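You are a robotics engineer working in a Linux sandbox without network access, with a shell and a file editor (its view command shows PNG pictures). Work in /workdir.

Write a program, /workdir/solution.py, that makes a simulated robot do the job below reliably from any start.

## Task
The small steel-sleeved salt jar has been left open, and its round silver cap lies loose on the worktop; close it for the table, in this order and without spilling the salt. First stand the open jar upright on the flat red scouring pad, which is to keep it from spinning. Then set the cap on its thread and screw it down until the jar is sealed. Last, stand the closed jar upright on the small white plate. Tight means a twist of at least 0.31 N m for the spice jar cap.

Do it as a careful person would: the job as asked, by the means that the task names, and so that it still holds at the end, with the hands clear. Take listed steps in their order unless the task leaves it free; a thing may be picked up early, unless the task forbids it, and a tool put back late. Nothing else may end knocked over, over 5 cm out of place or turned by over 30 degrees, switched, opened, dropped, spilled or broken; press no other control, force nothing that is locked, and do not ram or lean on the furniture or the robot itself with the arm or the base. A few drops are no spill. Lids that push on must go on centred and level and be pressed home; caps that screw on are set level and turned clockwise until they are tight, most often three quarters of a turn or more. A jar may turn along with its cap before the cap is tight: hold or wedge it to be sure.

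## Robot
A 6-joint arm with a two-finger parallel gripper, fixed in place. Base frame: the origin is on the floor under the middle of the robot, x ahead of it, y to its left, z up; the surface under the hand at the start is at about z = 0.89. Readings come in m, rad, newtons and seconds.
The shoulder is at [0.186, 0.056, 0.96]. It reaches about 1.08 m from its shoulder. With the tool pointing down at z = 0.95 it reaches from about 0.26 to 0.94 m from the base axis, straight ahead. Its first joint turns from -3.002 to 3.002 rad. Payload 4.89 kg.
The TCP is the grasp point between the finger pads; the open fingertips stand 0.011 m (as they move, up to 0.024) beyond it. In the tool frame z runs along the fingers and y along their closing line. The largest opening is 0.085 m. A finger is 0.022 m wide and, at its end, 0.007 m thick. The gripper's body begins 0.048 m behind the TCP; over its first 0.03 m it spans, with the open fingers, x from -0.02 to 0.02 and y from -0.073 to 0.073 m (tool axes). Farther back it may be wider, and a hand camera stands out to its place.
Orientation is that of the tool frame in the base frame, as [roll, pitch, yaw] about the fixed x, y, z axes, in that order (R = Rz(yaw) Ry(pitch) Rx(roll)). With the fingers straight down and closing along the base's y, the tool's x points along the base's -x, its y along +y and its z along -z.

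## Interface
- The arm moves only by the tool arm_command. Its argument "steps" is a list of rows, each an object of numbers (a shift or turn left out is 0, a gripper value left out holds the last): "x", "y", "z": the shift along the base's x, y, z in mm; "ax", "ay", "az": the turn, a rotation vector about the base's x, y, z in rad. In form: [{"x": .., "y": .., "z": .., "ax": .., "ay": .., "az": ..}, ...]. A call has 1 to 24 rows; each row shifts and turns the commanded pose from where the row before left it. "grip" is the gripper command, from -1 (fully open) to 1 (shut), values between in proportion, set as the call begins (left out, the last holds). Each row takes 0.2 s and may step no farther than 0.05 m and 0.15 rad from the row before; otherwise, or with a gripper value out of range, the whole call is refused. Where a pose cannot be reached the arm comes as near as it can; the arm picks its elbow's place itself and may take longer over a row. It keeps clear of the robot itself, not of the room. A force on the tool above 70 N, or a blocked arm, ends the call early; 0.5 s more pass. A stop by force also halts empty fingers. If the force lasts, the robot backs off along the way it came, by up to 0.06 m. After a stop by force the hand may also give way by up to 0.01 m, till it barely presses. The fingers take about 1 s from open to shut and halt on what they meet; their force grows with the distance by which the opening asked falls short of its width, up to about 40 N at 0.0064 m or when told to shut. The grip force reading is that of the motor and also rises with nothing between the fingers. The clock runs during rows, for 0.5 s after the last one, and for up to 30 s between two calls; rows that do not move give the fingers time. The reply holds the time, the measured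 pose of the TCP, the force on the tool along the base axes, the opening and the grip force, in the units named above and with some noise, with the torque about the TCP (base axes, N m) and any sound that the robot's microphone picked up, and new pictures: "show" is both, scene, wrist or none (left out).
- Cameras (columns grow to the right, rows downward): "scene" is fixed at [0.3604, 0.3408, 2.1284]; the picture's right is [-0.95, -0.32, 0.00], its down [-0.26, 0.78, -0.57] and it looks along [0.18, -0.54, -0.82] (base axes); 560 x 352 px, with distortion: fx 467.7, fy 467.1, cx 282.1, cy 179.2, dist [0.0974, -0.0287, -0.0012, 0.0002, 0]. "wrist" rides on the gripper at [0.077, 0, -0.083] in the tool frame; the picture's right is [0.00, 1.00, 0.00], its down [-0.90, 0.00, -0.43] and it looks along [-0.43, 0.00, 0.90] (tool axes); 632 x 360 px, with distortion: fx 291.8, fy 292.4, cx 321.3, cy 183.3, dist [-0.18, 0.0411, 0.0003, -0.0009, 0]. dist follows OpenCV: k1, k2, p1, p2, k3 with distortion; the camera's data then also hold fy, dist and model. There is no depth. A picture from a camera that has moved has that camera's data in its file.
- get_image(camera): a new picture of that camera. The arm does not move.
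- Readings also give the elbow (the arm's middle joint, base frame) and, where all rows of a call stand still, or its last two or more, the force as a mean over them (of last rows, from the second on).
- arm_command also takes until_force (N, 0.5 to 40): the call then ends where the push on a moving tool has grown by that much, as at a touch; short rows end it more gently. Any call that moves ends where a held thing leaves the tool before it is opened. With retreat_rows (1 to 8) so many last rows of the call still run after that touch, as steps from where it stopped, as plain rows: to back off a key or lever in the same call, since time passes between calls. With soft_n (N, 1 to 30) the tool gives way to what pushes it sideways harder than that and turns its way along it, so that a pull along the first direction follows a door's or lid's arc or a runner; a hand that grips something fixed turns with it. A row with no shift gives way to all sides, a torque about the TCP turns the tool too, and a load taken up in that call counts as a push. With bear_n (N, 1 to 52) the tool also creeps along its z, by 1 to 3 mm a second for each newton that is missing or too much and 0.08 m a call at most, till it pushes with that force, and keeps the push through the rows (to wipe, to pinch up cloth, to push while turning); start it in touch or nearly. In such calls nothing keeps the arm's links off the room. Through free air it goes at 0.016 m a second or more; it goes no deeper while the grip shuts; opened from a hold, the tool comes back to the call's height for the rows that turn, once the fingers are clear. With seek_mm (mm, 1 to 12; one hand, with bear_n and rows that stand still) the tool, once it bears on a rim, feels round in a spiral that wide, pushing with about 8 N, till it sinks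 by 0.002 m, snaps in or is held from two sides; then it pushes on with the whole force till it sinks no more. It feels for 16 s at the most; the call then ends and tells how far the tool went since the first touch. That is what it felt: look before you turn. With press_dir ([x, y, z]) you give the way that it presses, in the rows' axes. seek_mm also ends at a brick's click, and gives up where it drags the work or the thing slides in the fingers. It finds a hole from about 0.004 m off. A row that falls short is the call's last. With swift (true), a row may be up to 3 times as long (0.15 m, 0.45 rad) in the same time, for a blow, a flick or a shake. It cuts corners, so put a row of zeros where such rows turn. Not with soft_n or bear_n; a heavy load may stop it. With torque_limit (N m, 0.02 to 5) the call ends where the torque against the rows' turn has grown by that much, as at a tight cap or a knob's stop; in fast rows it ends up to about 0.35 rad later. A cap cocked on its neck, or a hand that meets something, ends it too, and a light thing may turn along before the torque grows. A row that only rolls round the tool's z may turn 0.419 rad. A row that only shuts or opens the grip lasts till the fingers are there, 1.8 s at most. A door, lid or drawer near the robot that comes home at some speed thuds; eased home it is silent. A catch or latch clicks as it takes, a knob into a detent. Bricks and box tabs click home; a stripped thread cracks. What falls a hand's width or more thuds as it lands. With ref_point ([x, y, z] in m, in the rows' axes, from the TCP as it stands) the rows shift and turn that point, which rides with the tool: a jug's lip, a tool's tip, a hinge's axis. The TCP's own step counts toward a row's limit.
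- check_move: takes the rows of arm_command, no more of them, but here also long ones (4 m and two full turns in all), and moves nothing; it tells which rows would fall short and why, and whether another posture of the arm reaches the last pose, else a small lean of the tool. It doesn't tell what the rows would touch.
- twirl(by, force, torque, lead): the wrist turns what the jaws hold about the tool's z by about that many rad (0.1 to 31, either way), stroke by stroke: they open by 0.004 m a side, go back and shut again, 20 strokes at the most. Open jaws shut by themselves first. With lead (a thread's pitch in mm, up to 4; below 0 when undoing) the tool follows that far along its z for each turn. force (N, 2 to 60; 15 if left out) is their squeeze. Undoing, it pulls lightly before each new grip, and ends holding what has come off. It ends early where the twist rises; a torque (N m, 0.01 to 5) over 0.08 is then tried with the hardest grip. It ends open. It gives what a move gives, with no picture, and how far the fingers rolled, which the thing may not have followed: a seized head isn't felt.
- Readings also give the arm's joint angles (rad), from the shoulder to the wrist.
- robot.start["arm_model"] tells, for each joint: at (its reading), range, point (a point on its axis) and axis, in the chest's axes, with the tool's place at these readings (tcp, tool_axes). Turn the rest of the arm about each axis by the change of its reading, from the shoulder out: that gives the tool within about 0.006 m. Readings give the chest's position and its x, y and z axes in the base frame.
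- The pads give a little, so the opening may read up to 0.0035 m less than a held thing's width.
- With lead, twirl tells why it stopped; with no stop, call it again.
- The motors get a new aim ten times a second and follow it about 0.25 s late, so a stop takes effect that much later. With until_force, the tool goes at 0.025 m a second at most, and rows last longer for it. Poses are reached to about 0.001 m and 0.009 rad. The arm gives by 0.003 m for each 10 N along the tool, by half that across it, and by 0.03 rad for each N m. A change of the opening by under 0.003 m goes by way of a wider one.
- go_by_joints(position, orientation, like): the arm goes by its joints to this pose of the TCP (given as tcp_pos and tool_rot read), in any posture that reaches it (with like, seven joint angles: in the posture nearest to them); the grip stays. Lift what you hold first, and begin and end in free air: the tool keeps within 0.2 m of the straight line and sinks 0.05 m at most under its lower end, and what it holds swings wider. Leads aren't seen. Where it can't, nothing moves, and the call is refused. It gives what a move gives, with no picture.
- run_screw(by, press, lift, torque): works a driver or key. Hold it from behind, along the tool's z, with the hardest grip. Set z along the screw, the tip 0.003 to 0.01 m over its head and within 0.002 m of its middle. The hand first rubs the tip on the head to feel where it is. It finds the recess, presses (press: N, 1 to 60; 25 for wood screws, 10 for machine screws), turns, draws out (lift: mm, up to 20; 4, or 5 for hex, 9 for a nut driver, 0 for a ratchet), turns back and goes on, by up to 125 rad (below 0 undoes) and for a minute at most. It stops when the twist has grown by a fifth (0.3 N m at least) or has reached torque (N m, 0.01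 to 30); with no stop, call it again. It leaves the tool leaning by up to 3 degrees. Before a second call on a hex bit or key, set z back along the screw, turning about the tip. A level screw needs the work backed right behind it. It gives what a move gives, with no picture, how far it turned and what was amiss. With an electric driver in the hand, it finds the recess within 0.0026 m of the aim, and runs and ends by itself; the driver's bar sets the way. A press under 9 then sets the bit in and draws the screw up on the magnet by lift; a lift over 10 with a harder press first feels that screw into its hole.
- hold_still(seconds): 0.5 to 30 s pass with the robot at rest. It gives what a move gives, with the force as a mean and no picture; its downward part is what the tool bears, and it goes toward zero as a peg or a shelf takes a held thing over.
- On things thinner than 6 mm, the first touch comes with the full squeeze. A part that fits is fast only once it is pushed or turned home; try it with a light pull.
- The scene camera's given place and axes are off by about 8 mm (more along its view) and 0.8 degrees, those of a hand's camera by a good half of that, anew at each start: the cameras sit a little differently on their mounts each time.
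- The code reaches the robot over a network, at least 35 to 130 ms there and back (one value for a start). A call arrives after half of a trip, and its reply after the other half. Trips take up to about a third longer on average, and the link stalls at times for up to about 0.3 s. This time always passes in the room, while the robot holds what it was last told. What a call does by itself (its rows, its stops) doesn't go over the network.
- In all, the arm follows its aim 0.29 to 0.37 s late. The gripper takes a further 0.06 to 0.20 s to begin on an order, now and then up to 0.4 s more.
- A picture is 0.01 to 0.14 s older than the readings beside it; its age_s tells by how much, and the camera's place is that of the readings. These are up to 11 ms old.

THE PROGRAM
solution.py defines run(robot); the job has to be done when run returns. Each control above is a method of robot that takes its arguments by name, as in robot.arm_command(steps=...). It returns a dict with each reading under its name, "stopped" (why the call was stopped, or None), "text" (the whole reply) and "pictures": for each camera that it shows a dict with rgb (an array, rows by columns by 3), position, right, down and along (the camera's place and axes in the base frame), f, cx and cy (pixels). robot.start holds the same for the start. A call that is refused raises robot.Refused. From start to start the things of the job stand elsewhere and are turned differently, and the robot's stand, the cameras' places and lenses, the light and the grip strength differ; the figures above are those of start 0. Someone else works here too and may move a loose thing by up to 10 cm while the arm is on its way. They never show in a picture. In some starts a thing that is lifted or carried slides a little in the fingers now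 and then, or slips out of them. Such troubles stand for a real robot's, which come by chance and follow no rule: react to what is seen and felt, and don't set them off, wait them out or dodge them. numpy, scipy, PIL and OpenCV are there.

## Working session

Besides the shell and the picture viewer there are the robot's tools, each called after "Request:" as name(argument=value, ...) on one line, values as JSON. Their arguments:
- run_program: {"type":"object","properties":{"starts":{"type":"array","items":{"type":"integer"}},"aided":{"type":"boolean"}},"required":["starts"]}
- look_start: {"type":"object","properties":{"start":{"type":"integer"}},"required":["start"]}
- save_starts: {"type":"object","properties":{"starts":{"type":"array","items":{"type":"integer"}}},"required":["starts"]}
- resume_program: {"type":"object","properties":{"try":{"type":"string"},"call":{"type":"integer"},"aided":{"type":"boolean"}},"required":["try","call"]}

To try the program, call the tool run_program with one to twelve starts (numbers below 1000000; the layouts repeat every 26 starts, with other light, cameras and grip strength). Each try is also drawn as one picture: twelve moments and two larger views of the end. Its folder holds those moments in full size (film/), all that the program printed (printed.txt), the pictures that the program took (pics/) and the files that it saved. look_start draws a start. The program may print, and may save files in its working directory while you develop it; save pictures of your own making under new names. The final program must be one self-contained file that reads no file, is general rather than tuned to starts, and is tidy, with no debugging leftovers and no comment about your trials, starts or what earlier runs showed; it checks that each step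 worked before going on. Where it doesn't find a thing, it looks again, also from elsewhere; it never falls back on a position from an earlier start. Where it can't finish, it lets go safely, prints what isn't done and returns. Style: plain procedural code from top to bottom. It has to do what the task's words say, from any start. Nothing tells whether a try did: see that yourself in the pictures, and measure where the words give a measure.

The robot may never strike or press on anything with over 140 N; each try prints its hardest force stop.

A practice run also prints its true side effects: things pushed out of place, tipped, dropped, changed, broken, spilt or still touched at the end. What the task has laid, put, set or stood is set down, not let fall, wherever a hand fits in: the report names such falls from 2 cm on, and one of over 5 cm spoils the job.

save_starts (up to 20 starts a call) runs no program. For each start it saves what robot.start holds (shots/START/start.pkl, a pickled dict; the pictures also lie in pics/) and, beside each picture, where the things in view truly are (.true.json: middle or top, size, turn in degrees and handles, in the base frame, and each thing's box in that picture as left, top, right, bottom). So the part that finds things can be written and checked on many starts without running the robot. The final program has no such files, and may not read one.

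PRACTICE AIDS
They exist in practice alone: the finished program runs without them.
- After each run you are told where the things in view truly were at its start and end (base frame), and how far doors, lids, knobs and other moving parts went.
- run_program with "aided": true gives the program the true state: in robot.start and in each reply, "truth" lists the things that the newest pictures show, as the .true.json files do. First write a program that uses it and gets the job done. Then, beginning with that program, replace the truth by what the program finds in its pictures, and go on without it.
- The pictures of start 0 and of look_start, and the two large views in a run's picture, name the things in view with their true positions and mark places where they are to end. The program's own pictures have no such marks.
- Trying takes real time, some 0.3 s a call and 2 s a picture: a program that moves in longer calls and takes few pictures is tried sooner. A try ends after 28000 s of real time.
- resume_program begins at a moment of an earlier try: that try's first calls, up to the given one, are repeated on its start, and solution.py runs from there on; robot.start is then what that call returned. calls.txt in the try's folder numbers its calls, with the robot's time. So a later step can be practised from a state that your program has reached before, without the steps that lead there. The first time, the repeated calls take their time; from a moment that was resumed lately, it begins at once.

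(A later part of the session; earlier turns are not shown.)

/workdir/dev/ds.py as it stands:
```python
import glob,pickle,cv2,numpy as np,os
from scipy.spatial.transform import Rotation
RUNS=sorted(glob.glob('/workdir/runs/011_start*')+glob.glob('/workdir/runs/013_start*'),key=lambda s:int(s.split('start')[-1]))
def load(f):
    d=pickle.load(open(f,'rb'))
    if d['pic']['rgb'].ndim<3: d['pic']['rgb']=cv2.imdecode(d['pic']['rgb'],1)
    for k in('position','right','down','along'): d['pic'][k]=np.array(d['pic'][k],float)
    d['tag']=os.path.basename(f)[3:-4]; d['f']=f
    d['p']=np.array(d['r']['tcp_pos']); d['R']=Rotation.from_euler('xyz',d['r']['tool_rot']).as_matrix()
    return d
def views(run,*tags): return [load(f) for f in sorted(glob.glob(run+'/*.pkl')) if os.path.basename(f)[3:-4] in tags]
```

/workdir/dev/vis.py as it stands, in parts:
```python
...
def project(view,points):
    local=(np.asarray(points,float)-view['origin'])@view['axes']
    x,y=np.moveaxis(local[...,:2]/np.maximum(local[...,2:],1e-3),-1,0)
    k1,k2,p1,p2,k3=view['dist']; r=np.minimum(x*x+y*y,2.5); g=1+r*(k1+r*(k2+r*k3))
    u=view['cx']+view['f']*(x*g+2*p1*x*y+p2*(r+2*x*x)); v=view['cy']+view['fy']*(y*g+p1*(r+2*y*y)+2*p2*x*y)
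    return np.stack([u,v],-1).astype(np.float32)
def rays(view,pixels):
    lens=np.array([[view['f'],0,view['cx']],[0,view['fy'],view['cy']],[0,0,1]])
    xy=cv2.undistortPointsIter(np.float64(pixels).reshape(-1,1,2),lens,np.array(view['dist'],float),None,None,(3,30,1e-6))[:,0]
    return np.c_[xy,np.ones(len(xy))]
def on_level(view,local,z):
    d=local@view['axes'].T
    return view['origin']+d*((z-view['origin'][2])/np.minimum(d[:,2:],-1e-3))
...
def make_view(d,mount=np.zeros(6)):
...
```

View /workdir/dev/z.jpg

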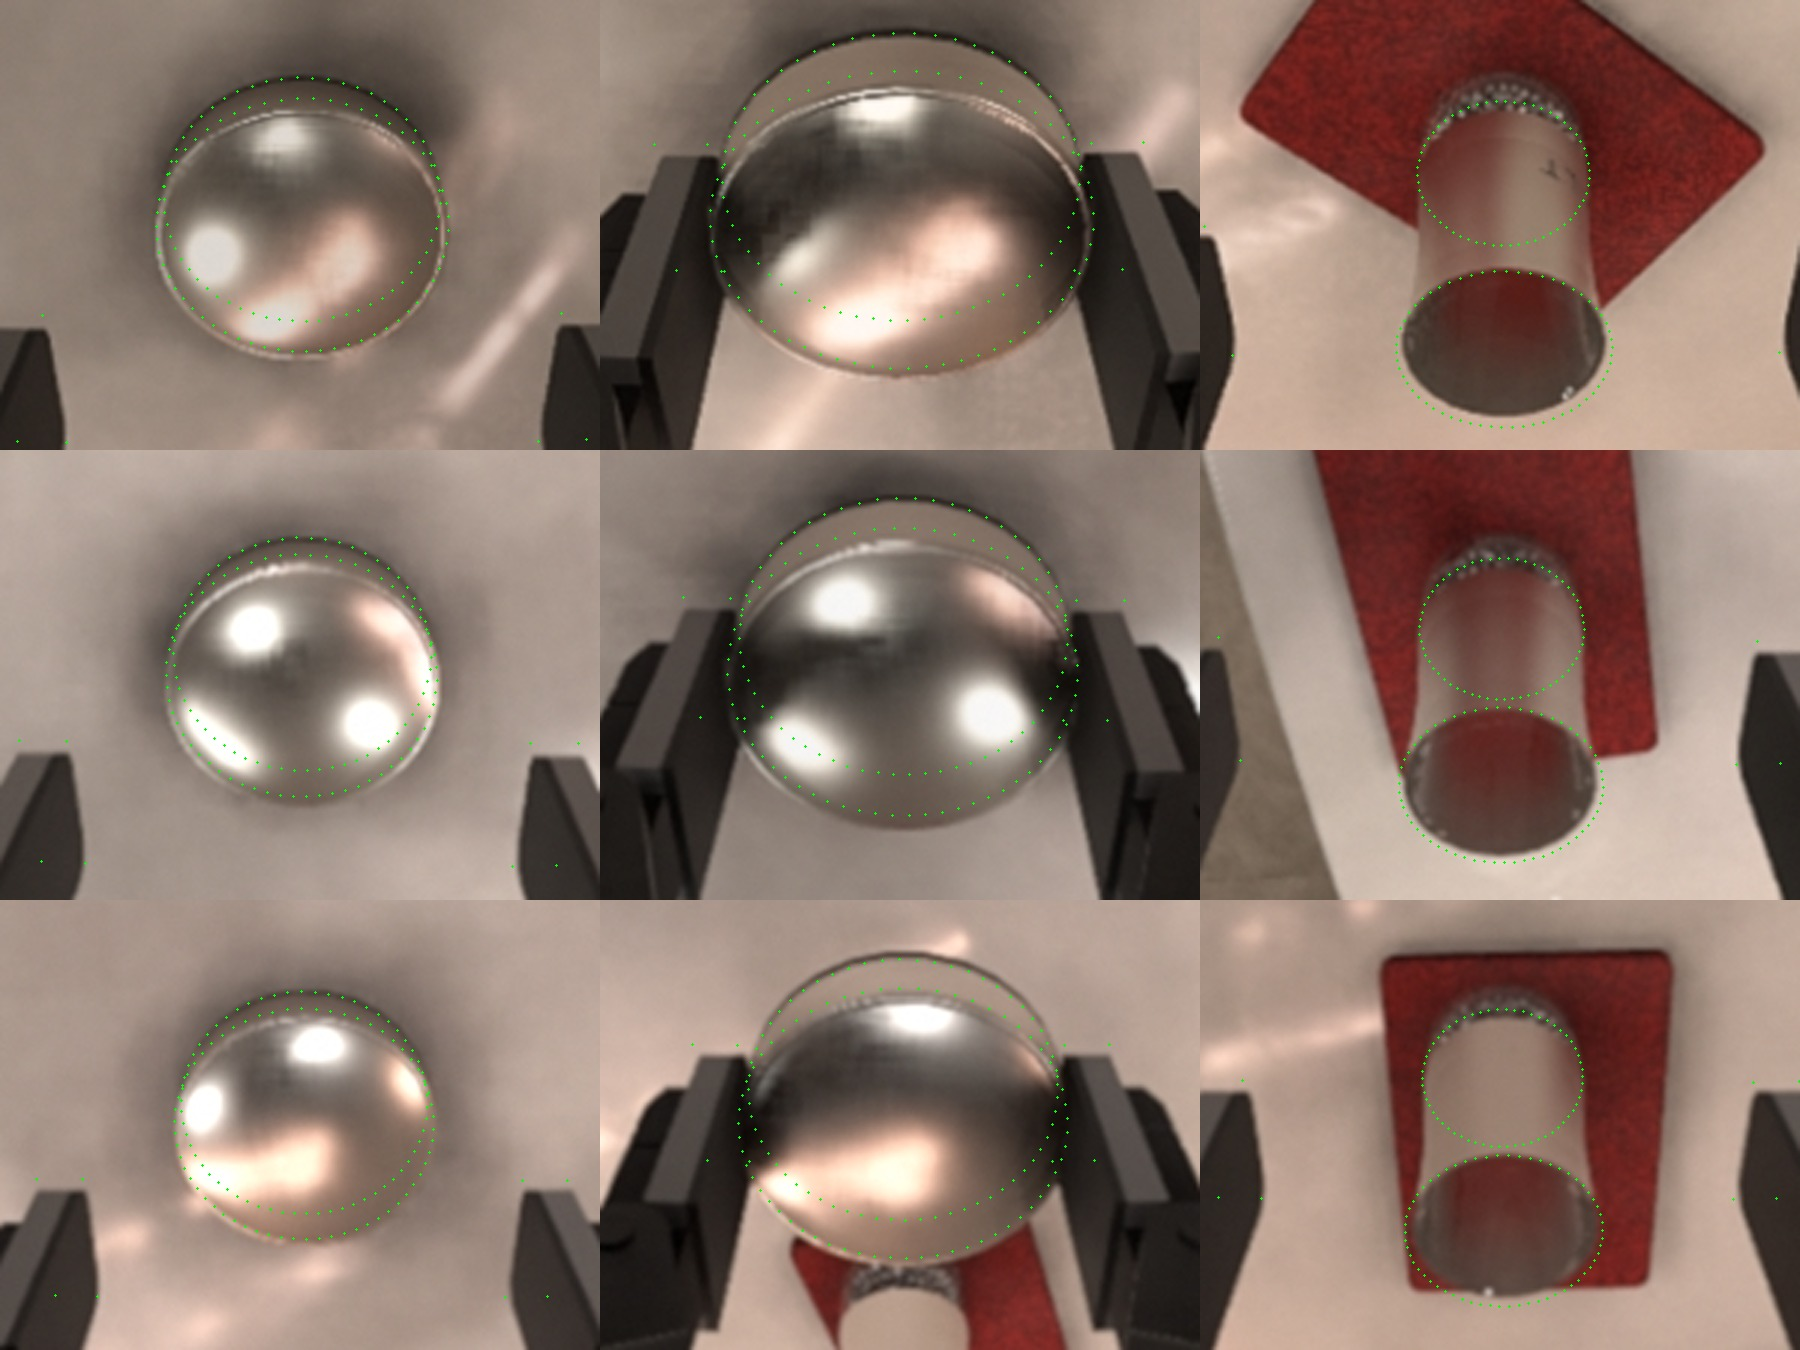

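```bash
cd /workdir/dev; cat >> vis.py <<'E'

def edge_field(view,soft=0.012):
    smooth=cv2.GaussianBlur(np.log(view['rgb']+25),(0,0),0.9)
    gx,gy=(cv2.Sobel(smooth,cv2.CV_32F,*o)/8 for o in((1,0),(0,1)))
    size=np.sqrt((gx*gx+gy*gy).mean(2))+1e-6
    return np.dstack([(gx*gx-gy*gy).mean(2),(2*gx*gy).mean(2)])/(size*(size+soft))[...,None]*view['clear'][...,None]
def sample(image,pixels):
    parts=[cv2.remap(image,p,None,cv2.INTER_LINEAR) for p in np.array_split(pixels,len(pixels)//30000+1)]
    return np.concatenate(parts)
def arc(radius,height,half,count):
    return [(radius,height,a,0) for a in (np.arange(count)+0.5-count/2)*2*half/count]
def round_points(view,bases,shape):
    radius,height,angle,upright=np.array(shape,np.float32).T
    toward=view['origin']-bases
    angle=np.float32(np.arctan2(toward[:,1:2],toward[:,:1]))+angle
    c,s=np.cos(angle),np.sin(angle)
    points=np.float32(bases)[:,None]+np.stack([radius*c,radius*s,height+0*c],-1)
    return points,np.stack([-s*(1-upright),c*(1-upright),upright+0*c],-1)
def outline_score(view,bases,shape,least=0.6):
    points,tangents=round_points(view,bases,shape)
    pixels=project(view,points)
    du,dv=np.moveaxis(project(view,points+0.002*tangents)-pixels,-1,0)
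    if 'edges' not in view: view['edges']=np.float32(np.dstack([edge_field(view),view['clear']]))
    a,b,seen=np.moveaxis(sample(view['edges'],pixels),-1,0)
    return ((a*(dv*dv-du*du)-2*b*du*dv)/(du*du+dv*dv+1e-9)).sum(1)/np.maximum(seen.sum(1),least*len(shape))
def grid(view,z,stride=2):
    h,w=view['grey'].shape
    pixels=np.mgrid[0:w:stride,0:h:stride].reshape(2,-1).T
    P=on_level(view,rays(view,pixels),z)
    return P[(np.hypot(P[:,0],P[:,1])<1.15)&(abs(P[:,2]-z)<1e-4)]
def refine(view,base,shape,span):
    for k in range(2):
        g=np.mgrid[-6:7,-6:7,0:1].reshape(3,-1).T*span/6+base
        s=outline_score(view,g,shape); base=g[s.argmax()]; span/=4
    return base,s.max()
CAP=arc(0.0246,0.0135,np.pi,32)+arc(0.025,0.0,1.2,10)
PLATE=arc(0.089,0.0195,np.pi,48)
MOUTH=arc(0.0238,0.095,np.pi,48)
E
sed -i 's/local=(np.asarray(points,float)-view\[.origin.\])@view\[.axes.\]/local=(np.float32(points)-np.float32(view["origin"]))@np.float32(view["axes"])/; s/k1,k2,p1,p2,k3=view\[.dist.\];/k1,k2,p1,p2,k3=map(float,view["dist"]);/' vis.py
cat > t8.py <<'E'
from ds import *
from vis import *
import sys,time,vis
M=pickle.load(open('mounts.pkl','rb'))
name=sys.argv[1]; shape=getattr(vis,sys.argv[2]); 
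for run in RUNS:
    s=run[-3:]+' '
    for d in views(run,*sys.argv[3:]):
        v=make_view(d,M[run]); t=d['T'][name]; z=round(t['foot_top_z'][0],3); c=np.r_[t['centre'][:2],z]
        G=grid(v,z,3 if name=='plate' else 2); sc=outline_score(v,G,shape); dist=np.linalg.norm(G-c,axis=1); near=dist<0.03
        if not near.any(): s+=f"| {d['tag']} -- f{sc.max():.2f} "; continue
        b,q=refine(v,G[near][sc[near].argmax()],shape,np.linalg.norm(v['origin']-c)/v['f']*3); e=(b-c)@d['R']*1000
        s+=f"| {d['tag']} {q:.2f} f{sc[~near].max():.2f} ({e[0]:.1f},{e[1]:.1f}) "
    print(s)
E
time python3 t8.py cap CAP scene S0 S1 C0 C1 C2
```

```text
Traceback (most recent call last):
  File "/workdir/dev/t8.py", line 9, in <module>
    v=make_view(d,M[run]); t=d['T'][name]; z=round(t['foot_top_z'][0],3); c=np.r_[t['centre'][:2],z]
                             ~~~~~~^^^^^^
KeyError: 'cap'

real	0m0.658s
user	0m0.743s
sys	0m0.109s
```

```bash
cd /workdir/dev; time python3 t8.py plate PLATE scene S0 S1 L Lc;  python3 t8.py jar MOUTH M0 Pc J0
```

```text
rt0 | scene 0.59 f0.56 (2.0,-3.4) | S0 0.67 f0.43 (-0.5,-0.0) | S1 0.71 f0.55 (0.7,1.9) | L 0.44 f0.54 (0.1,-0.8) | Lc 0.47 f0.42 (0.3,-0.5) 
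rt2 | scene 0.84 f0.62 (0.9,21.5) | S0 0.72 f0.45 (0.1,0.3) | S1 0.50 f0.53 (0.1,3.1) | L 0.58 f0.46 (-0.2,0.4) | Lc 0.57 f0.38 (0.1,0.3) 
rt3 | scene 0.53 f0.52 (-20.1,-30.7) | S0 0.41 f0.43 (19.7,-13.6) | S1 0.31 f0.49 (26.8,25.7) | L 0.45 f0.44 (-0.0,0.8) | Lc 0.50 f0.41 (0.6,0.1) 
rt4 | scene 0.69 f0.45 (-12.1,-21.4) | S0 0.74 f0.46 (-0.6,0.0) | S1 0.73 f0.53 (-0.9,4.1) | L 0.29 f0.53 (0.4,0.5) | Lc 0.47 f0.46 (0.2,0.9) 
rt5 | scene 0.80 f0.55 (21.0,11.7) | S0 0.72 f0.47 (0.7,0.5) | S1 0.32 f0.59 (20.2,5.9) | L 0.46 f0.42 (0.7,-0.0) | Lc 0.52 f0.34 (0.5,-0.1) 
rt6 | scene 0.83 f0.48 (-0.2,7.0) | S0 0.67 f0.41 (-2.0,0.8) | S1 0.72 f0.57 (-1.7,0.3) | L 0.34 f0.45 (-0.9,-1.1) | Lc 0.55 f0.46 (-0.5,0.2) 
rt7 | scene 0.84 f0.59 (5.5,6.7) | S0 0.69 f0.65 (-0.5,1.8) | S1 0.71 f0.47 (0.5,5.5) | L 0.57 f0.39 (-1.5,-0.3) | Lc 0.55 f0.46 (0.4,0.2) 
rt8 | scene 0.82 f0.51 (15.3,-11.0) | S0 0.79 f0.60 (0.1,0.5) | S1 0.00 f0.42 (18.6,-20.7) 
rt9 | scene 0.37 f0.44 (-8.6,-35.4) | S0 0.79 f0.47 (-1.3,0.5) | S1 0.48 f0.44 (-1.2,3.6) | L 0.46 f0.38 (0.4,0.4) | Lc 0.53 f0.45 (0.5,-0.5) 
t10 | scene 0.62 f0.50 (3.6,-10.5) | S0 0.70 f0.34 (0.1,-0.4) | S1 0.71 f0.44 (-0.1,1.8) | L 0.52 f0.58 (0.2,0.6) | Lc 0.50 f0.44 (0.2,-0.1) 
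t11 | scene 0.80 f0.49 (3.9,-7.5) | S0 0.65 f0.49 (0.7,-0.4) | S1 -- f0.42 | L 0.63 f0.45 (0.3,-0.3) | Lc 0.67 f0.35 (0.5,0.2) 
t13 | scene 0.81 f0.52 (8.7,-9.8) | S0 0.73 f0.42 (1.1,-1.5) | S1 0.72 f0.46 (0.5,2.4) | L 0.34 f0.43 (0.6,-0.2) | Lc 0.49 f0.41 (0.9,-0.6) 
t16 | scene 0.80 f0.48 (-6.1,-3.7) | S0 0.54 f0.38 (0.7,0.4) | S1 -- f0.53 | L 0.40 f0.59 (-0.3,0.3) | Lc 0.38 f0.46 (-0.7,0.5) 
t20 | scene 0.79 f0.50 (-15.8,17.9) | S0 0.65 f0.41 (-1.4,1.5) | S1 0.16 f0.46 (9.7,30.7) | L 0.41 f0.42 (-1.8,-1.1) | Lc 0.49 f0.44 (0.2,-0.8) 
t21 | scene 0.83 f0.53 (7.5,8.6) | S0 0.38 f0.49 (0.4,-0.7) | S1 -- f0.43 | L 0.43 f0.40 (-1.0,0.0) | Lc 0.48 f0.44 (-0.8,-0.2) 
t24 | scene 0.83 f0.58 (0.9,-9.9) | S0 0.46 f0.38 (0.3,0.9) | S1 0.68 f0.45 (1.1,-0.3) | L 0.36 f0.37 (2.7,-1.9) | Lc 0.49 f0.40 (0.5,-0.8) 
rt0 | J0 0.86 f0.66 (3.6,-2.0) | Pc 0.73 f0.68 (3.2,-1.8) | M0 0.92 f0.57 (1.0,-0.2) 
rt2 | J0 0.86 f0.71 (0.6,-0.6) | Pc 0.80 f0.78 (2.0,0.2) | M0 0.93 f0.46 (0.2,0.6) 
rt3 | J0 0.75 f0.71 (-0.3,-1.1) | Pc 0.79 f0.75 (2.1,0.9) | M0 0.86 f0.49 (-0.7,-0.5) 
rt4 | J0 0.85 f0.76 (0.4,-0.1) | Pc 0.66 f0.58 (1.4,1.1) | M0 0.77 f0.67 (1.3,0.5) 
rt5 | J0 0.73 f0.75 (1.4,0.1) | Pc 0.89 f0.78 (2.8,-0.1) | M0 0.92 f0.41 (0.4,-0.3) 
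rt6 | J0 0.89 f0.77 (-0.1,0.6) | Pc 0.84 f0.82 (1.2,0.4) | M0 0.90 f0.39 (-0.1,0.9) 
rt7 | J0 0.39 f0.81 (3.6,2.7) | Pc 0.71 f0.77 (2.3,0.5) | M0 0.92 f0.70 (0.7,0.8) 
rt8 | J0 0.60 f0.79 (-1.5,-0.0) | Pc 0.77 f0.72 (1.5,-0.6) | M0 0.88 f0.70 (-0.6,0.5) 
rt9 | J0 0.64 f0.72 (-6.1,-1.2) | Pc 0.77 f0.78 (2.2,0.6) | M0 0.89 f0.47 (0.5,0.2) 
t10 | J0 0.71 f0.75 (0.5,-0.8) | Pc 0.72 f0.74 (1.4,0.5) | M0 0.88 f0.70 (0.6,0.1) 
t11 | J0 0.48 f0.71 (-6.4,1.9) | Pc 0.64 f0.55 (3.3,2.2) | M0 0.77 f0.67 (0.3,0.3) 
t13 | J0 0.86 f0.72 (2.1,-0.2) | Pc 0.91 f0.80 (2.3,-0.1) | M0 0.86 f0.45 (0.5,-0.4) 
t16 | J0 0.46 f0.73 (0.1,-0.9) | Pc 0.68 f0.61 (1.5,0.3) | M0 0.85 f0.70 (0.4,0.2) 
t20 | J0 0.64 f0.75 (-4.8,0.3) | Pc 0.78 f0.80 (1.0,-0.1) | M0 0.86 f0.45 (-0.8,-0.3) 
t21 | J0 0.79 f0.74 (-0.6,0.0) | Pc 0.59 f0.64 (2.0,-1.2) | M0 0.88 f0.48 (0.8,-1.5) 
t24 | J0 0.19 f0.74 (2.3,1.0) | Pc 0.83 f0.75 (1.6,0.5) | M0 0.89 f0.49 (-0.8,0.2) 
real	0m16.846s
user	0m15.894s
sys	0m1.744s
```

```bash
cd /workdir/dev; python3 - <<'E'
s=open('vis.py').read()
s=s.replace("    return ((a*(dv*dv-du*du)-2*b*du*dv)/(du*du+dv*dv+1e-9)).sum(1)/np.maximum(seen.sum(1),least*len(shape))",
"""    strength=np.hypot(a,b)+1e-6
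    along=np.maximum((a*(dv*dv-du*du)-2*b*du*dv)/((du*du+dv*dv+1e-9)*strength),0)
    return (strength*along**6).sum(1)/np.maximum(seen.sum(1),least*len(shape))""")
open('vis.py','w').write(s)
s=open('t8.py').read()
s=s.replace("t=d['T'][name];","t=d['T'].get(name) or views(run,'C0')[0]['T'][name];")
s=s.replace("""({e[0]:.1f},{e[1]:.1f}) \"""","""({e[0]:.1f},{e[1]:.1f}) \"
        if sc[~near].max()>q-0.12 and q>0.3:
            a=d['pic']['rgb'][:,:,::-1].copy()
            for bb,col in((b,(0,255,0)),(G[~near][sc[~near].argmax()],(0,0,255))):
                for p in project(v,round_points(v,bb[None],shape)[0][0]): cv2.circle(a,(int(p[0]),int(p[1])),1,col,-1)
            ims.append(cv2.resize(a,(474,270),interpolation=cv2.INTER_AREA))""").replace("for run in RUNS:","ims=[]\nfor run in RUNS:")
s+="""ims=ims[:16]
while len(ims)%4: ims.append(ims[0]*0)
if ims: cv2.imwrite('z_'+name+'.jpg',np.vstack([np.hstack(ims[i:i+4]) for i in range(0,len(ims),4)]),[1,90])
"""
open('t8.py','w').write(s)
E
python3 t8.py cap CAP scene S0 S1 C0 C1 C2 & python3 t8.py plate PLATE scene S0 L Lc > o2.txt; wait; cat o2.txt
```

```text
rt0 | scene 0.49 f0.54 (-4.7,0.9) | S0 0.73 f0.44 (1.1,-2.9) | S1 0.67 f0.50 (2.1,-0.1) | C0 0.60 f0.41 (0.8,-1.2) | C1 0.62 f0.25 (1.0,-0.5) | C2 0.49 f0.23 (3.2,0.5) 
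rt2 | scene 0.63 f0.51 (4.1,19.8) | S0 0.71 f0.44 (0.1,-2.2) | S1 0.68 f0.51 (0.9,0.3) | C0 0.62 f0.28 (1.8,0.8) | C1 0.64 f0.30 (1.8,0.9) | C2 0.49 f0.27 (0.5,1.9) 
rt3 | scene 0.42 f0.51 (-1.3,-22.3) | S0 0.66 f0.44 (0.4,-2.7) | S1 0.64 f0.50 (1.3,-0.6) | C0 0.57 f0.37 (0.8,-0.5) | C1 0.67 f0.46 (0.7,0.3) | C2 0.59 f0.20 (1.2,0.2) 
rt4 | scene 0.64 f0.39 (-7.5,-5.6) | S0 0.60 f0.40 (0.9,-2.0) | S1 0.62 f0.49 (1.2,1.8) | C0 0.62 f0.40 (1.1,0.5) | C1 0.67 f0.45 (1.5,0.4) | C2 0.61 f0.28 (1.6,0.4) 
rt5 | scene 0.55 f0.49 (17.4,14.9) | S0 0.69 f0.51 (1.0,-2.7) | S1 0.67 f0.53 (0.8,-0.1) | C0 0.61 f0.37 (0.4,-0.4) | C1 0.67 f0.34 (0.8,-0.3) | C2 0.63 f0.21 (1.1,-0.5) 
rt6 | scene 0.47 f0.46 (-3.4,2.9) | S0 0.67 f0.43 (-1.0,-1.9) | S1 0.66 f0.48 (0.7,-0.5) | C0 0.63 f0.37 (1.0,0.2) | C1 0.71 f0.42 (0.8,0.1) | C2 0.64 f0.18 (1.2,0.1) 
rt7 | scene 0.61 f0.50 (8.0,9.6) | S0 0.68 f0.46 (1.2,-1.4) | S1 0.71 f0.51 (1.4,0.9) | C0 0.62 f0.42 (1.1,-1.2) | C1 0.59 f0.24 (0.8,-0.2) | C2 0.49 f0.29 (1.0,0.6) 
rt8 | scene 0.63 f0.61 (18.0,-25.3) | S0 0.66 f0.49 (0.2,-1.4) | S1 0.59 f0.55 (0.7,-0.7) | C0 0.60 f0.41 (0.3,-1.0) | C1 0.63 f0.19 (0.8,0.1) | C2 0.55 f0.28 (1.0,0.1) 
rt9 | scene 0.50 f0.43 (-17.5,-22.4) | S0 0.71 f0.45 (-0.1,-0.9) | S1 0.70 f0.46 (0.8,0.4) | C0 0.60 f0.34 (1.2,-0.5) | C1 0.71 f0.32 (1.4,0.3) | C2 0.48 f0.33 (3.2,0.7) 
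t10 | scene 0.47 f0.45 (4.1,-6.5) | S0 0.71 f0.39 (0.2,-2.8) | S1 0.66 f0.50 (1.6,-0.4) | C0 0.60 f0.51 (0.5,-0.9) | C1 0.63 f0.31 (1.2,0.4) | C2 0.58 f0.24 (1.0,1.2) 
t11 | scene 0.61 f0.43 (4.3,-14.1) | S0 0.62 f0.54 (1.0,-0.9) | S1 0.69 f0.55 (1.3,1.0) | C0 0.62 f0.34 (1.3,-0.4) | C1 0.73 f0.33 (1.2,-0.2) | C2 0.55 f0.34 (1.5,0.3) 
t13 | scene 0.55 f0.44 (3.4,-6.0) | S0 0.65 f0.50 (0.8,-2.4) | S1 0.56 f0.54 (2.0,0.9) | C0 0.52 f0.40 (1.5,-1.3) | C1 0.73 f0.42 (1.6,-0.3) | C2 0.58 f0.29 (1.5,-0.4) 
t16 | scene 0.58 f0.57 (-0.8,-13.2) | S0 0.65 f0.43 (0.4,-1.3) | S1 0.62 f0.57 (1.1,2.4) | C0 0.64 f0.33 (0.7,0.9) | C1 0.65 f0.29 (1.4,1.1) | C2 0.47 f0.38 (1.7,0.9) 
t20 | scene 0.58 f0.44 (-10.9,17.5) | S0 0.66 f0.39 (-0.0,-2.2) | S1 0.62 f0.48 (0.1,-1.0) | C0 0.63 f0.35 (-0.0,0.9) | C1 0.62 f0.40 (0.8,-0.1) | C2 0.60 f0.20 (0.3,-0.2) 
t21 | scene 0.43 f0.50 (9.2,5.6) | S0 0.67 f0.59 (0.5,-2.0) | S1 0.73 f0.42 (0.7,1.3) | C0 0.61 f0.39 (0.4,-0.5) | C1 0.73 f0.36 (0.8,-0.5) | C2 0.52 f0.26 (1.4,-0.6) 
t24 | scene 0.53 f0.48 (1.6,-17.8) | S0 0.68 f0.34 (0.1,-3.1) | S1 0.62 f0.47 (0.6,-0.6) | C0 0.60 f0.45 (-2.7,0.3) | C1 0.71 f0.37 (0.2,0.1) | C2 0.59 f0.23 (0.0,0.4) 
rt0 | scene 0.56 f0.47 (-0.1,-2.6) | S0 0.60 f0.32 (-0.0,-1.5) | L 0.45 f0.49 (0.0,-0.8) | Lc 0.48 f0.39 (0.2,-0.5) 
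rt2 | scene 0.80 f0.51 (0.6,21.6) | S0 0.67 f0.35 (-1.2,0.1) | L 0.51 f0.35 (-0.1,0.4) | Lc 0.49 f0.33 (0.1,0.4) 
rt3 | scene 0.39 f0.41 (-7.7,-27.5) | S0 0.36 f0.34 (0.5,1.9) | L 0.41 f0.31 (-0.2,1.1) | Lc 0.47 f0.33 (0.6,-0.2) 
rt4 | scene 0.63 f0.32 (-12.1,-22.3) | S0 0.69 f0.32 (-1.7,-0.3) | L 0.32 f0.43 (0.2,0.7) | Lc 0.46 f0.33 (0.0,0.2) 
rt5 | scene 0.75 f0.45 (21.0,12.3) | S0 0.66 f0.42 (-2.9,0.6) | L 0.42 f0.36 (1.1,-0.3) | Lc 0.49 f0.32 (1.0,-0.7) 
rt6 | scene 0.79 f0.39 (-0.2,7.0) | S0 0.60 f0.31 (-3.6,0.1) | L 0.32 f0.41 (-0.9,-1.0) | Lc 0.54 f0.40 (-0.5,0.3) 
rt7 | scene 0.80 f0.45 (4.9,7.0) | S0 0.65 f0.60 (-0.8,1.8) | L 0.49 f0.34 (-1.7,-0.4) | Lc 0.54 f0.37 (0.3,0.4) 
rt8 | scene 0.75 f0.42 (15.0,-11.0) | S0 0.74 f0.55 (-4.1,0.7) 
rt9 | scene 0.35 f0.37 (-3.6,-28.4) | S0 0.73 f0.33 (-2.3,0.3) | L 0.38 f0.32 (0.8,-0.1) | Lc 0.48 f0.36 (0.5,-0.5) 
t10 | scene 0.54 f0.36 (4.0,-14.1) | S0 0.60 f0.25 (-0.7,-0.5) | L 0.50 f0.49 (0.3,0.6) | Lc 0.47 f0.36 (0.3,-0.1) 
t11 | scene 0.74 f0.31 (3.6,-7.3) | S0 0.58 f0.43 (-4.6,-3.0) | L 0.58 f0.37 (1.0,-0.3) | Lc 0.61 f0.29 (0.7,0.1) 
t13 | scene 0.76 f0.46 (8.7,-9.8) | S0 0.65 f0.28 (0.7,-2.0) | L 0.35 f0.38 (0.0,0.4) | Lc 0.44 f0.34 (0.8,-0.4) 
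t16 | scene 0.73 f0.38 (-6.5,-3.4) | S0 0.49 f0.30 (0.3,0.4) | L 0.40 f0.52 (-0.7,0.7) | Lc 0.34 f0.37 (0.2,0.8) 
t20 | scene 0.73 f0.40 (-16.4,18.2) | S0 0.59 f0.32 (-2.4,1.8) | L 0.37 f0.34 (-1.9,-1.1) | Lc 0.42 f0.34 (0.2,-0.8) 
t21 | scene 0.77 f0.44 (6.8,9.0) | S0 0.35 f0.34 (-2.1,-3.0) | L 0.40 f0.32 (-1.0,-0.0) | Lc 0.46 f0.35 (-0.8,-0.2) 
t24 | scene 0.75 f0.43 (0.5,-9.9) | S0 0.42 f0.26 (-0.8,1.4) | L 0.37 f0.31 (1.0,0.1) | Lc 0.46 f0.33 (0.6,-0.7) 
```

View /workdir/dev/z_plate.jpg

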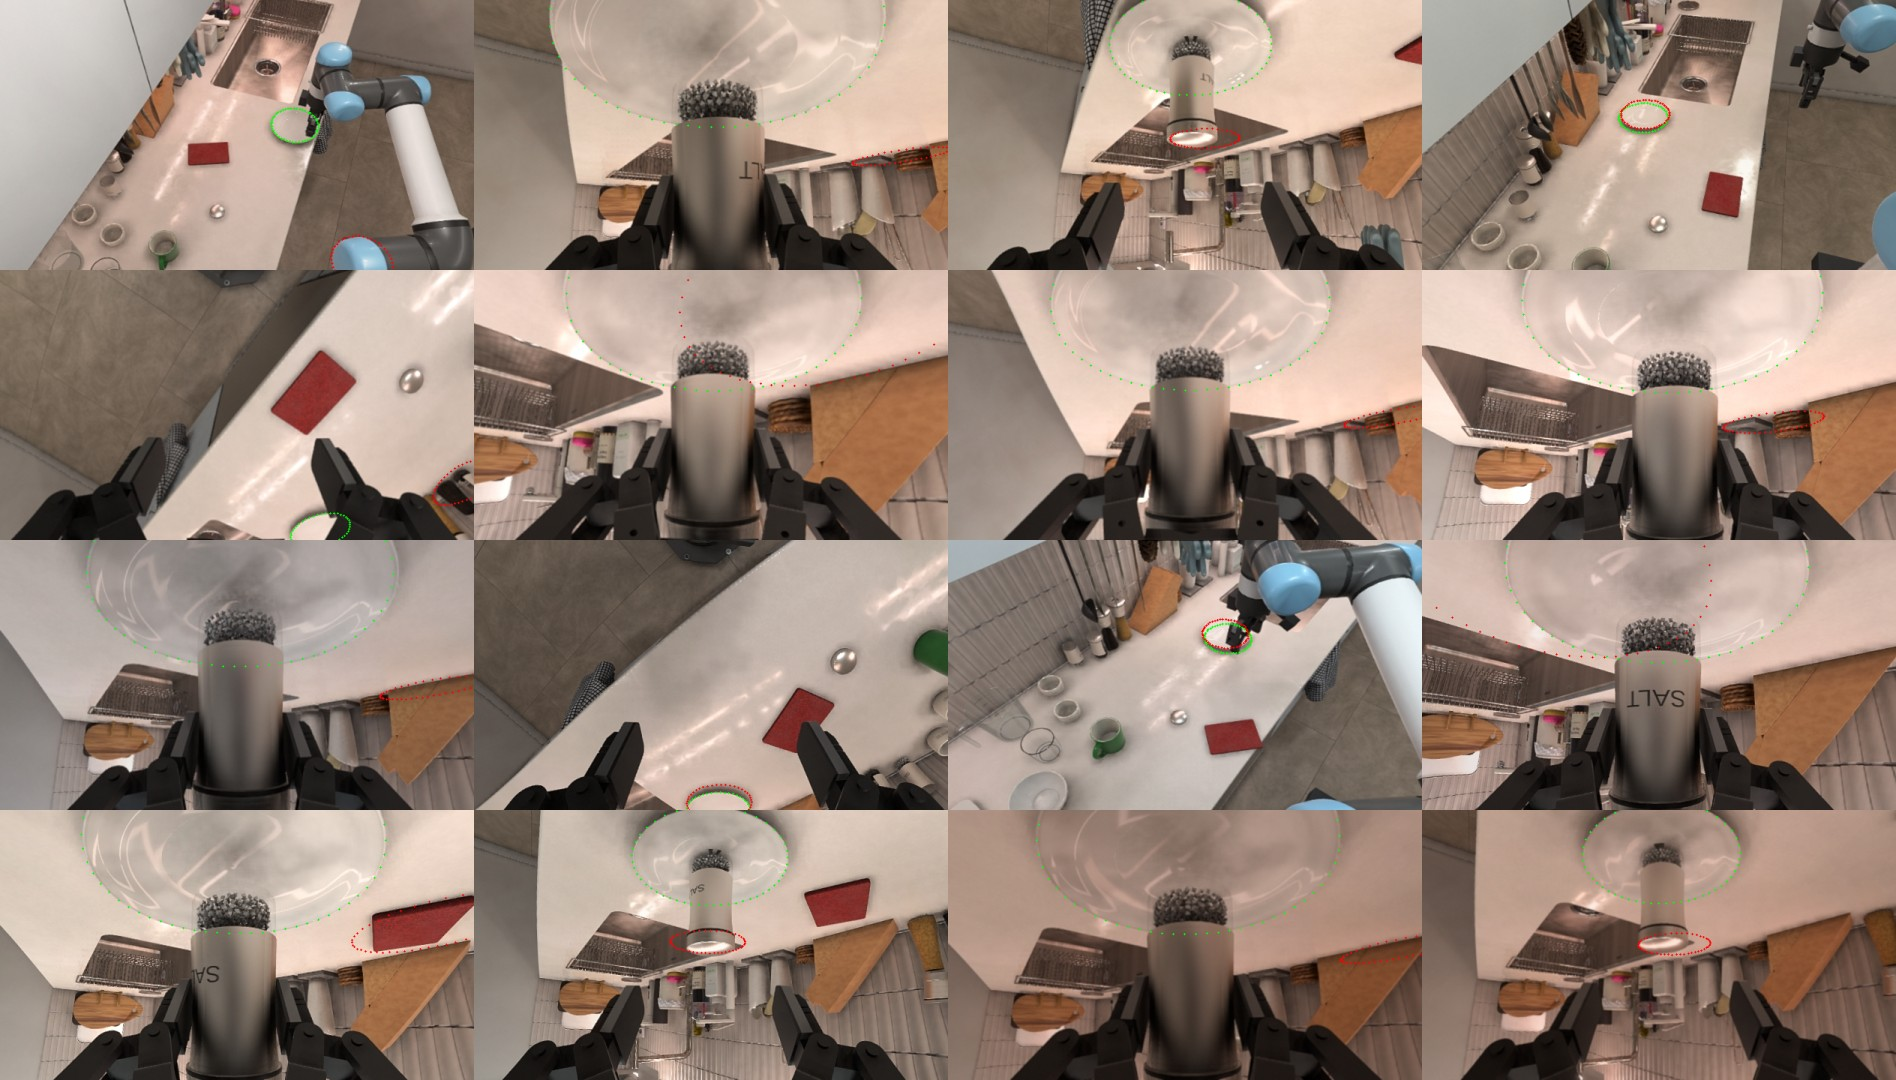

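View /workdir/dev/z_cap.jpg

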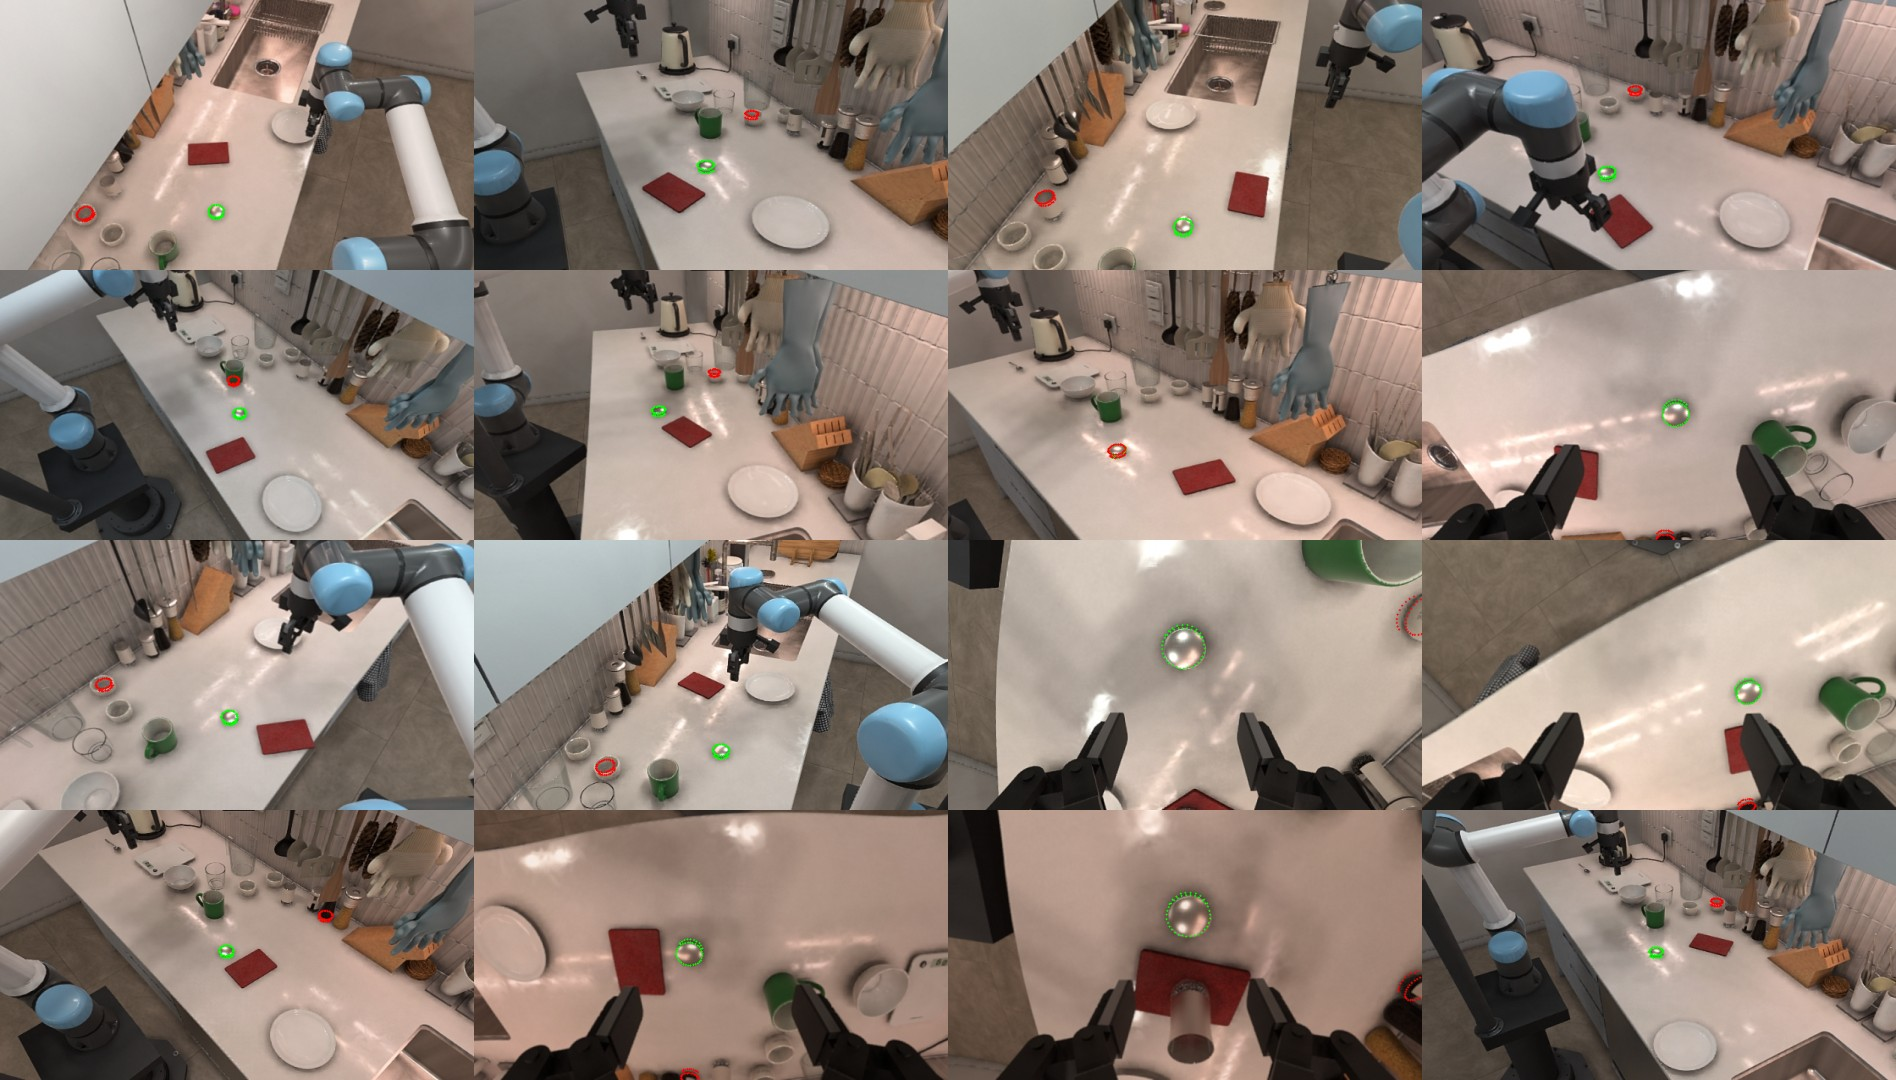

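```bash
cd /workdir/dev; cat > t9.py <<'E'
from ds import *
from vis import *
M=pickle.load(open('mounts.pkl','rb'))
def items(name,*tags):
    out=[]
    for run in RUNS:
        for d in views(run,*tags):
            t=d['T'][name]
            if t['tilt']>1: continue
            z=t['foot_top_z'][0]
            out.append((make_view(d,M[run]),np.array([[*t['centre'][:2],z]])))
    return out
def scan(I,make,A,B):
    S=np.array([[np.mean([outline_score(v,c,make(a,b))[0] for v,c in I]) for b in B] for a in A])
    i,j=np.unravel_index(S.argmax(),S.shape); return round(A[i],4),round(B[j],4),S.max().round(2)
I=items('jar','J2','J3','F3')
print('sleeve foot',scan(I,lambda r,h:arc(r,h,1.1,12),np.arange(0.024,0.0275,0.0005),np.arange(0.02,0.03,0.0005)))
for h in(0.005,0.012,0.02,0.03,0.04,0.05,0.06,0.07,0.08,0.09):
    print('side',h,scan(I,lambda r,_:[(r,h+dh,s*1.42,1) for s in(-1,1) for dh in(-0.002,0.002)],np.arange(0.02,0.028,0.0003),[0]))
I=items('jar','M0','Pc')
print('mouth',scan(I,lambda r,h:arc(r,h,np.pi,32),np.arange(0.0225,0.0255,0.0003),np.arange(0.091,0.098,0.0005)))
I=items('cap','C0','C1','C2')
print('captop',scan(I,lambda r,h:arc(r,h,np.pi,32),np.arange(0.023,0.026,0.0003),np.arange(0.009,0.016,0.0005)))
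print('capfar',scan(I,lambda r,h:[(r,h,a+np.pi,0) for _,_,a,_ in arc(r,h,1.5,16)],np.arange(0.023,0.026,0.0003),np.arange(0.009,0.016,0.0005)))
print('capnear',scan(I,lambda r,h:arc(r,h,1.3,16),np.arange(0.022,0.026,0.0003),np.arange(0.009,0.016,0.0005)))
print('capbot',scan(I,lambda r,h:arc(r,h,1.3,16),np.arange(0.024,0.026,0.0003),np.arange(-0.002,0.004,0.0005)))
I=items('plate','S0','Lc')
print('plate',scan(I,lambda r,h:arc(r,h,np.pi,32),np.arange(0.086,0.092,0.0005),np.arange(0.016,0.022,0.001)))
d=views(RUNS[0],'M8')[0]; print(d['T']['cap'],d['T']['jar'])
E
time python3 t9.py; python3 - <<'E'
import sys; sys.path.insert(0,'/workdir/dev')
from ds import *
from vis import *
M=pickle.load(open('/workdir/dev/mounts.pkl','rb')); rows=[]
for tag,K,W,H in(('J0',4,150,80),('J1',3,200,107)):
  ims=[]
  for run in RUNS[::2][:6]+RUNS[-3:]:
    d=views(run,tag)[0]; v=make_view(d,M[run]); uv=project(v,d['T']['jar']['centre']); u0,v0=int(uv[0]-W*0.6),int(uv[1]-H*0.55)
    ims.append(cv2.resize(d['pic']['rgb'][v0:v0+H,u0:u0+W,::-1],(600,320),interpolation=cv2.INTER_CUBIC)[::-1,::-1])
  rows+=[np.hstack(ims[i:i+3]) for i in((0,3,6) if tag=='J0' else (0,))]
cv2.imwrite('/workdir/dev/z.jpg',np.vstack(rows),[1,92])
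E
```

```text
sleeve foot (np.float64(0.025), np.float64(0.026), np.float32(0.67))
side 0.005 (np.float64(0.0263), 0, np.float32(0.32))
side 0.012 (np.float64(0.0224), 0, np.float32(0.35))
side 0.02 (np.float64(0.0215), 0, np.float32(0.19))
side 0.03 (np.float64(0.0251), 0, np.float32(0.59))
side 0.04 (np.float64(0.0242), 0, np.float32(0.58))
side 0.05 (np.float64(0.0233), 0, np.float32(0.61))
side 0.06 (np.float64(0.0227), 0, np.float32(0.62))
side 0.07 (np.float64(0.0224), 0, np.float32(0.6))
side 0.08 (np.float64(0.0227), 0, np.float32(0.58))
side 0.09 (np.float64(0.0233), 0, np.float32(0.47))
mouth (np.float64(0.0234), np.float64(0.094), np.float32(0.73))
captop (np.float64(0.0251), np.float64(0.0115), np.float32(0.54))
capfar (np.float64(0.0254), np.float64(0.011), np.float32(0.48))
capnear (np.float64(0.0247), np.float64(0.009), np.float32(0.67))
capbot (np.float64(0.0243), np.float64(0.0035), np.float32(0.68))
plate (np.float64(0.089), np.float64(0.02), np.float32(0.5))
{'name': 'spice jar cap', 'centre': [0.711, -0.358, 1.003], 'size': [0.05, 0.05, 0.015], 'yaw': 111.0, 'tilt': 0, 'foot_top_z': [0.995, 1.01]} {'name': 'rock salt jar', 'centre': [0.711, -0.358, 0.947], 'size': [0.052, 0.052, 0.096], 'yaw': -2.0, 'tilt': 0, 'foot_top_z': [0.899, 0.995]}
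real	0m20.545s
user	0m19.751s
sys	0m0.819s
```

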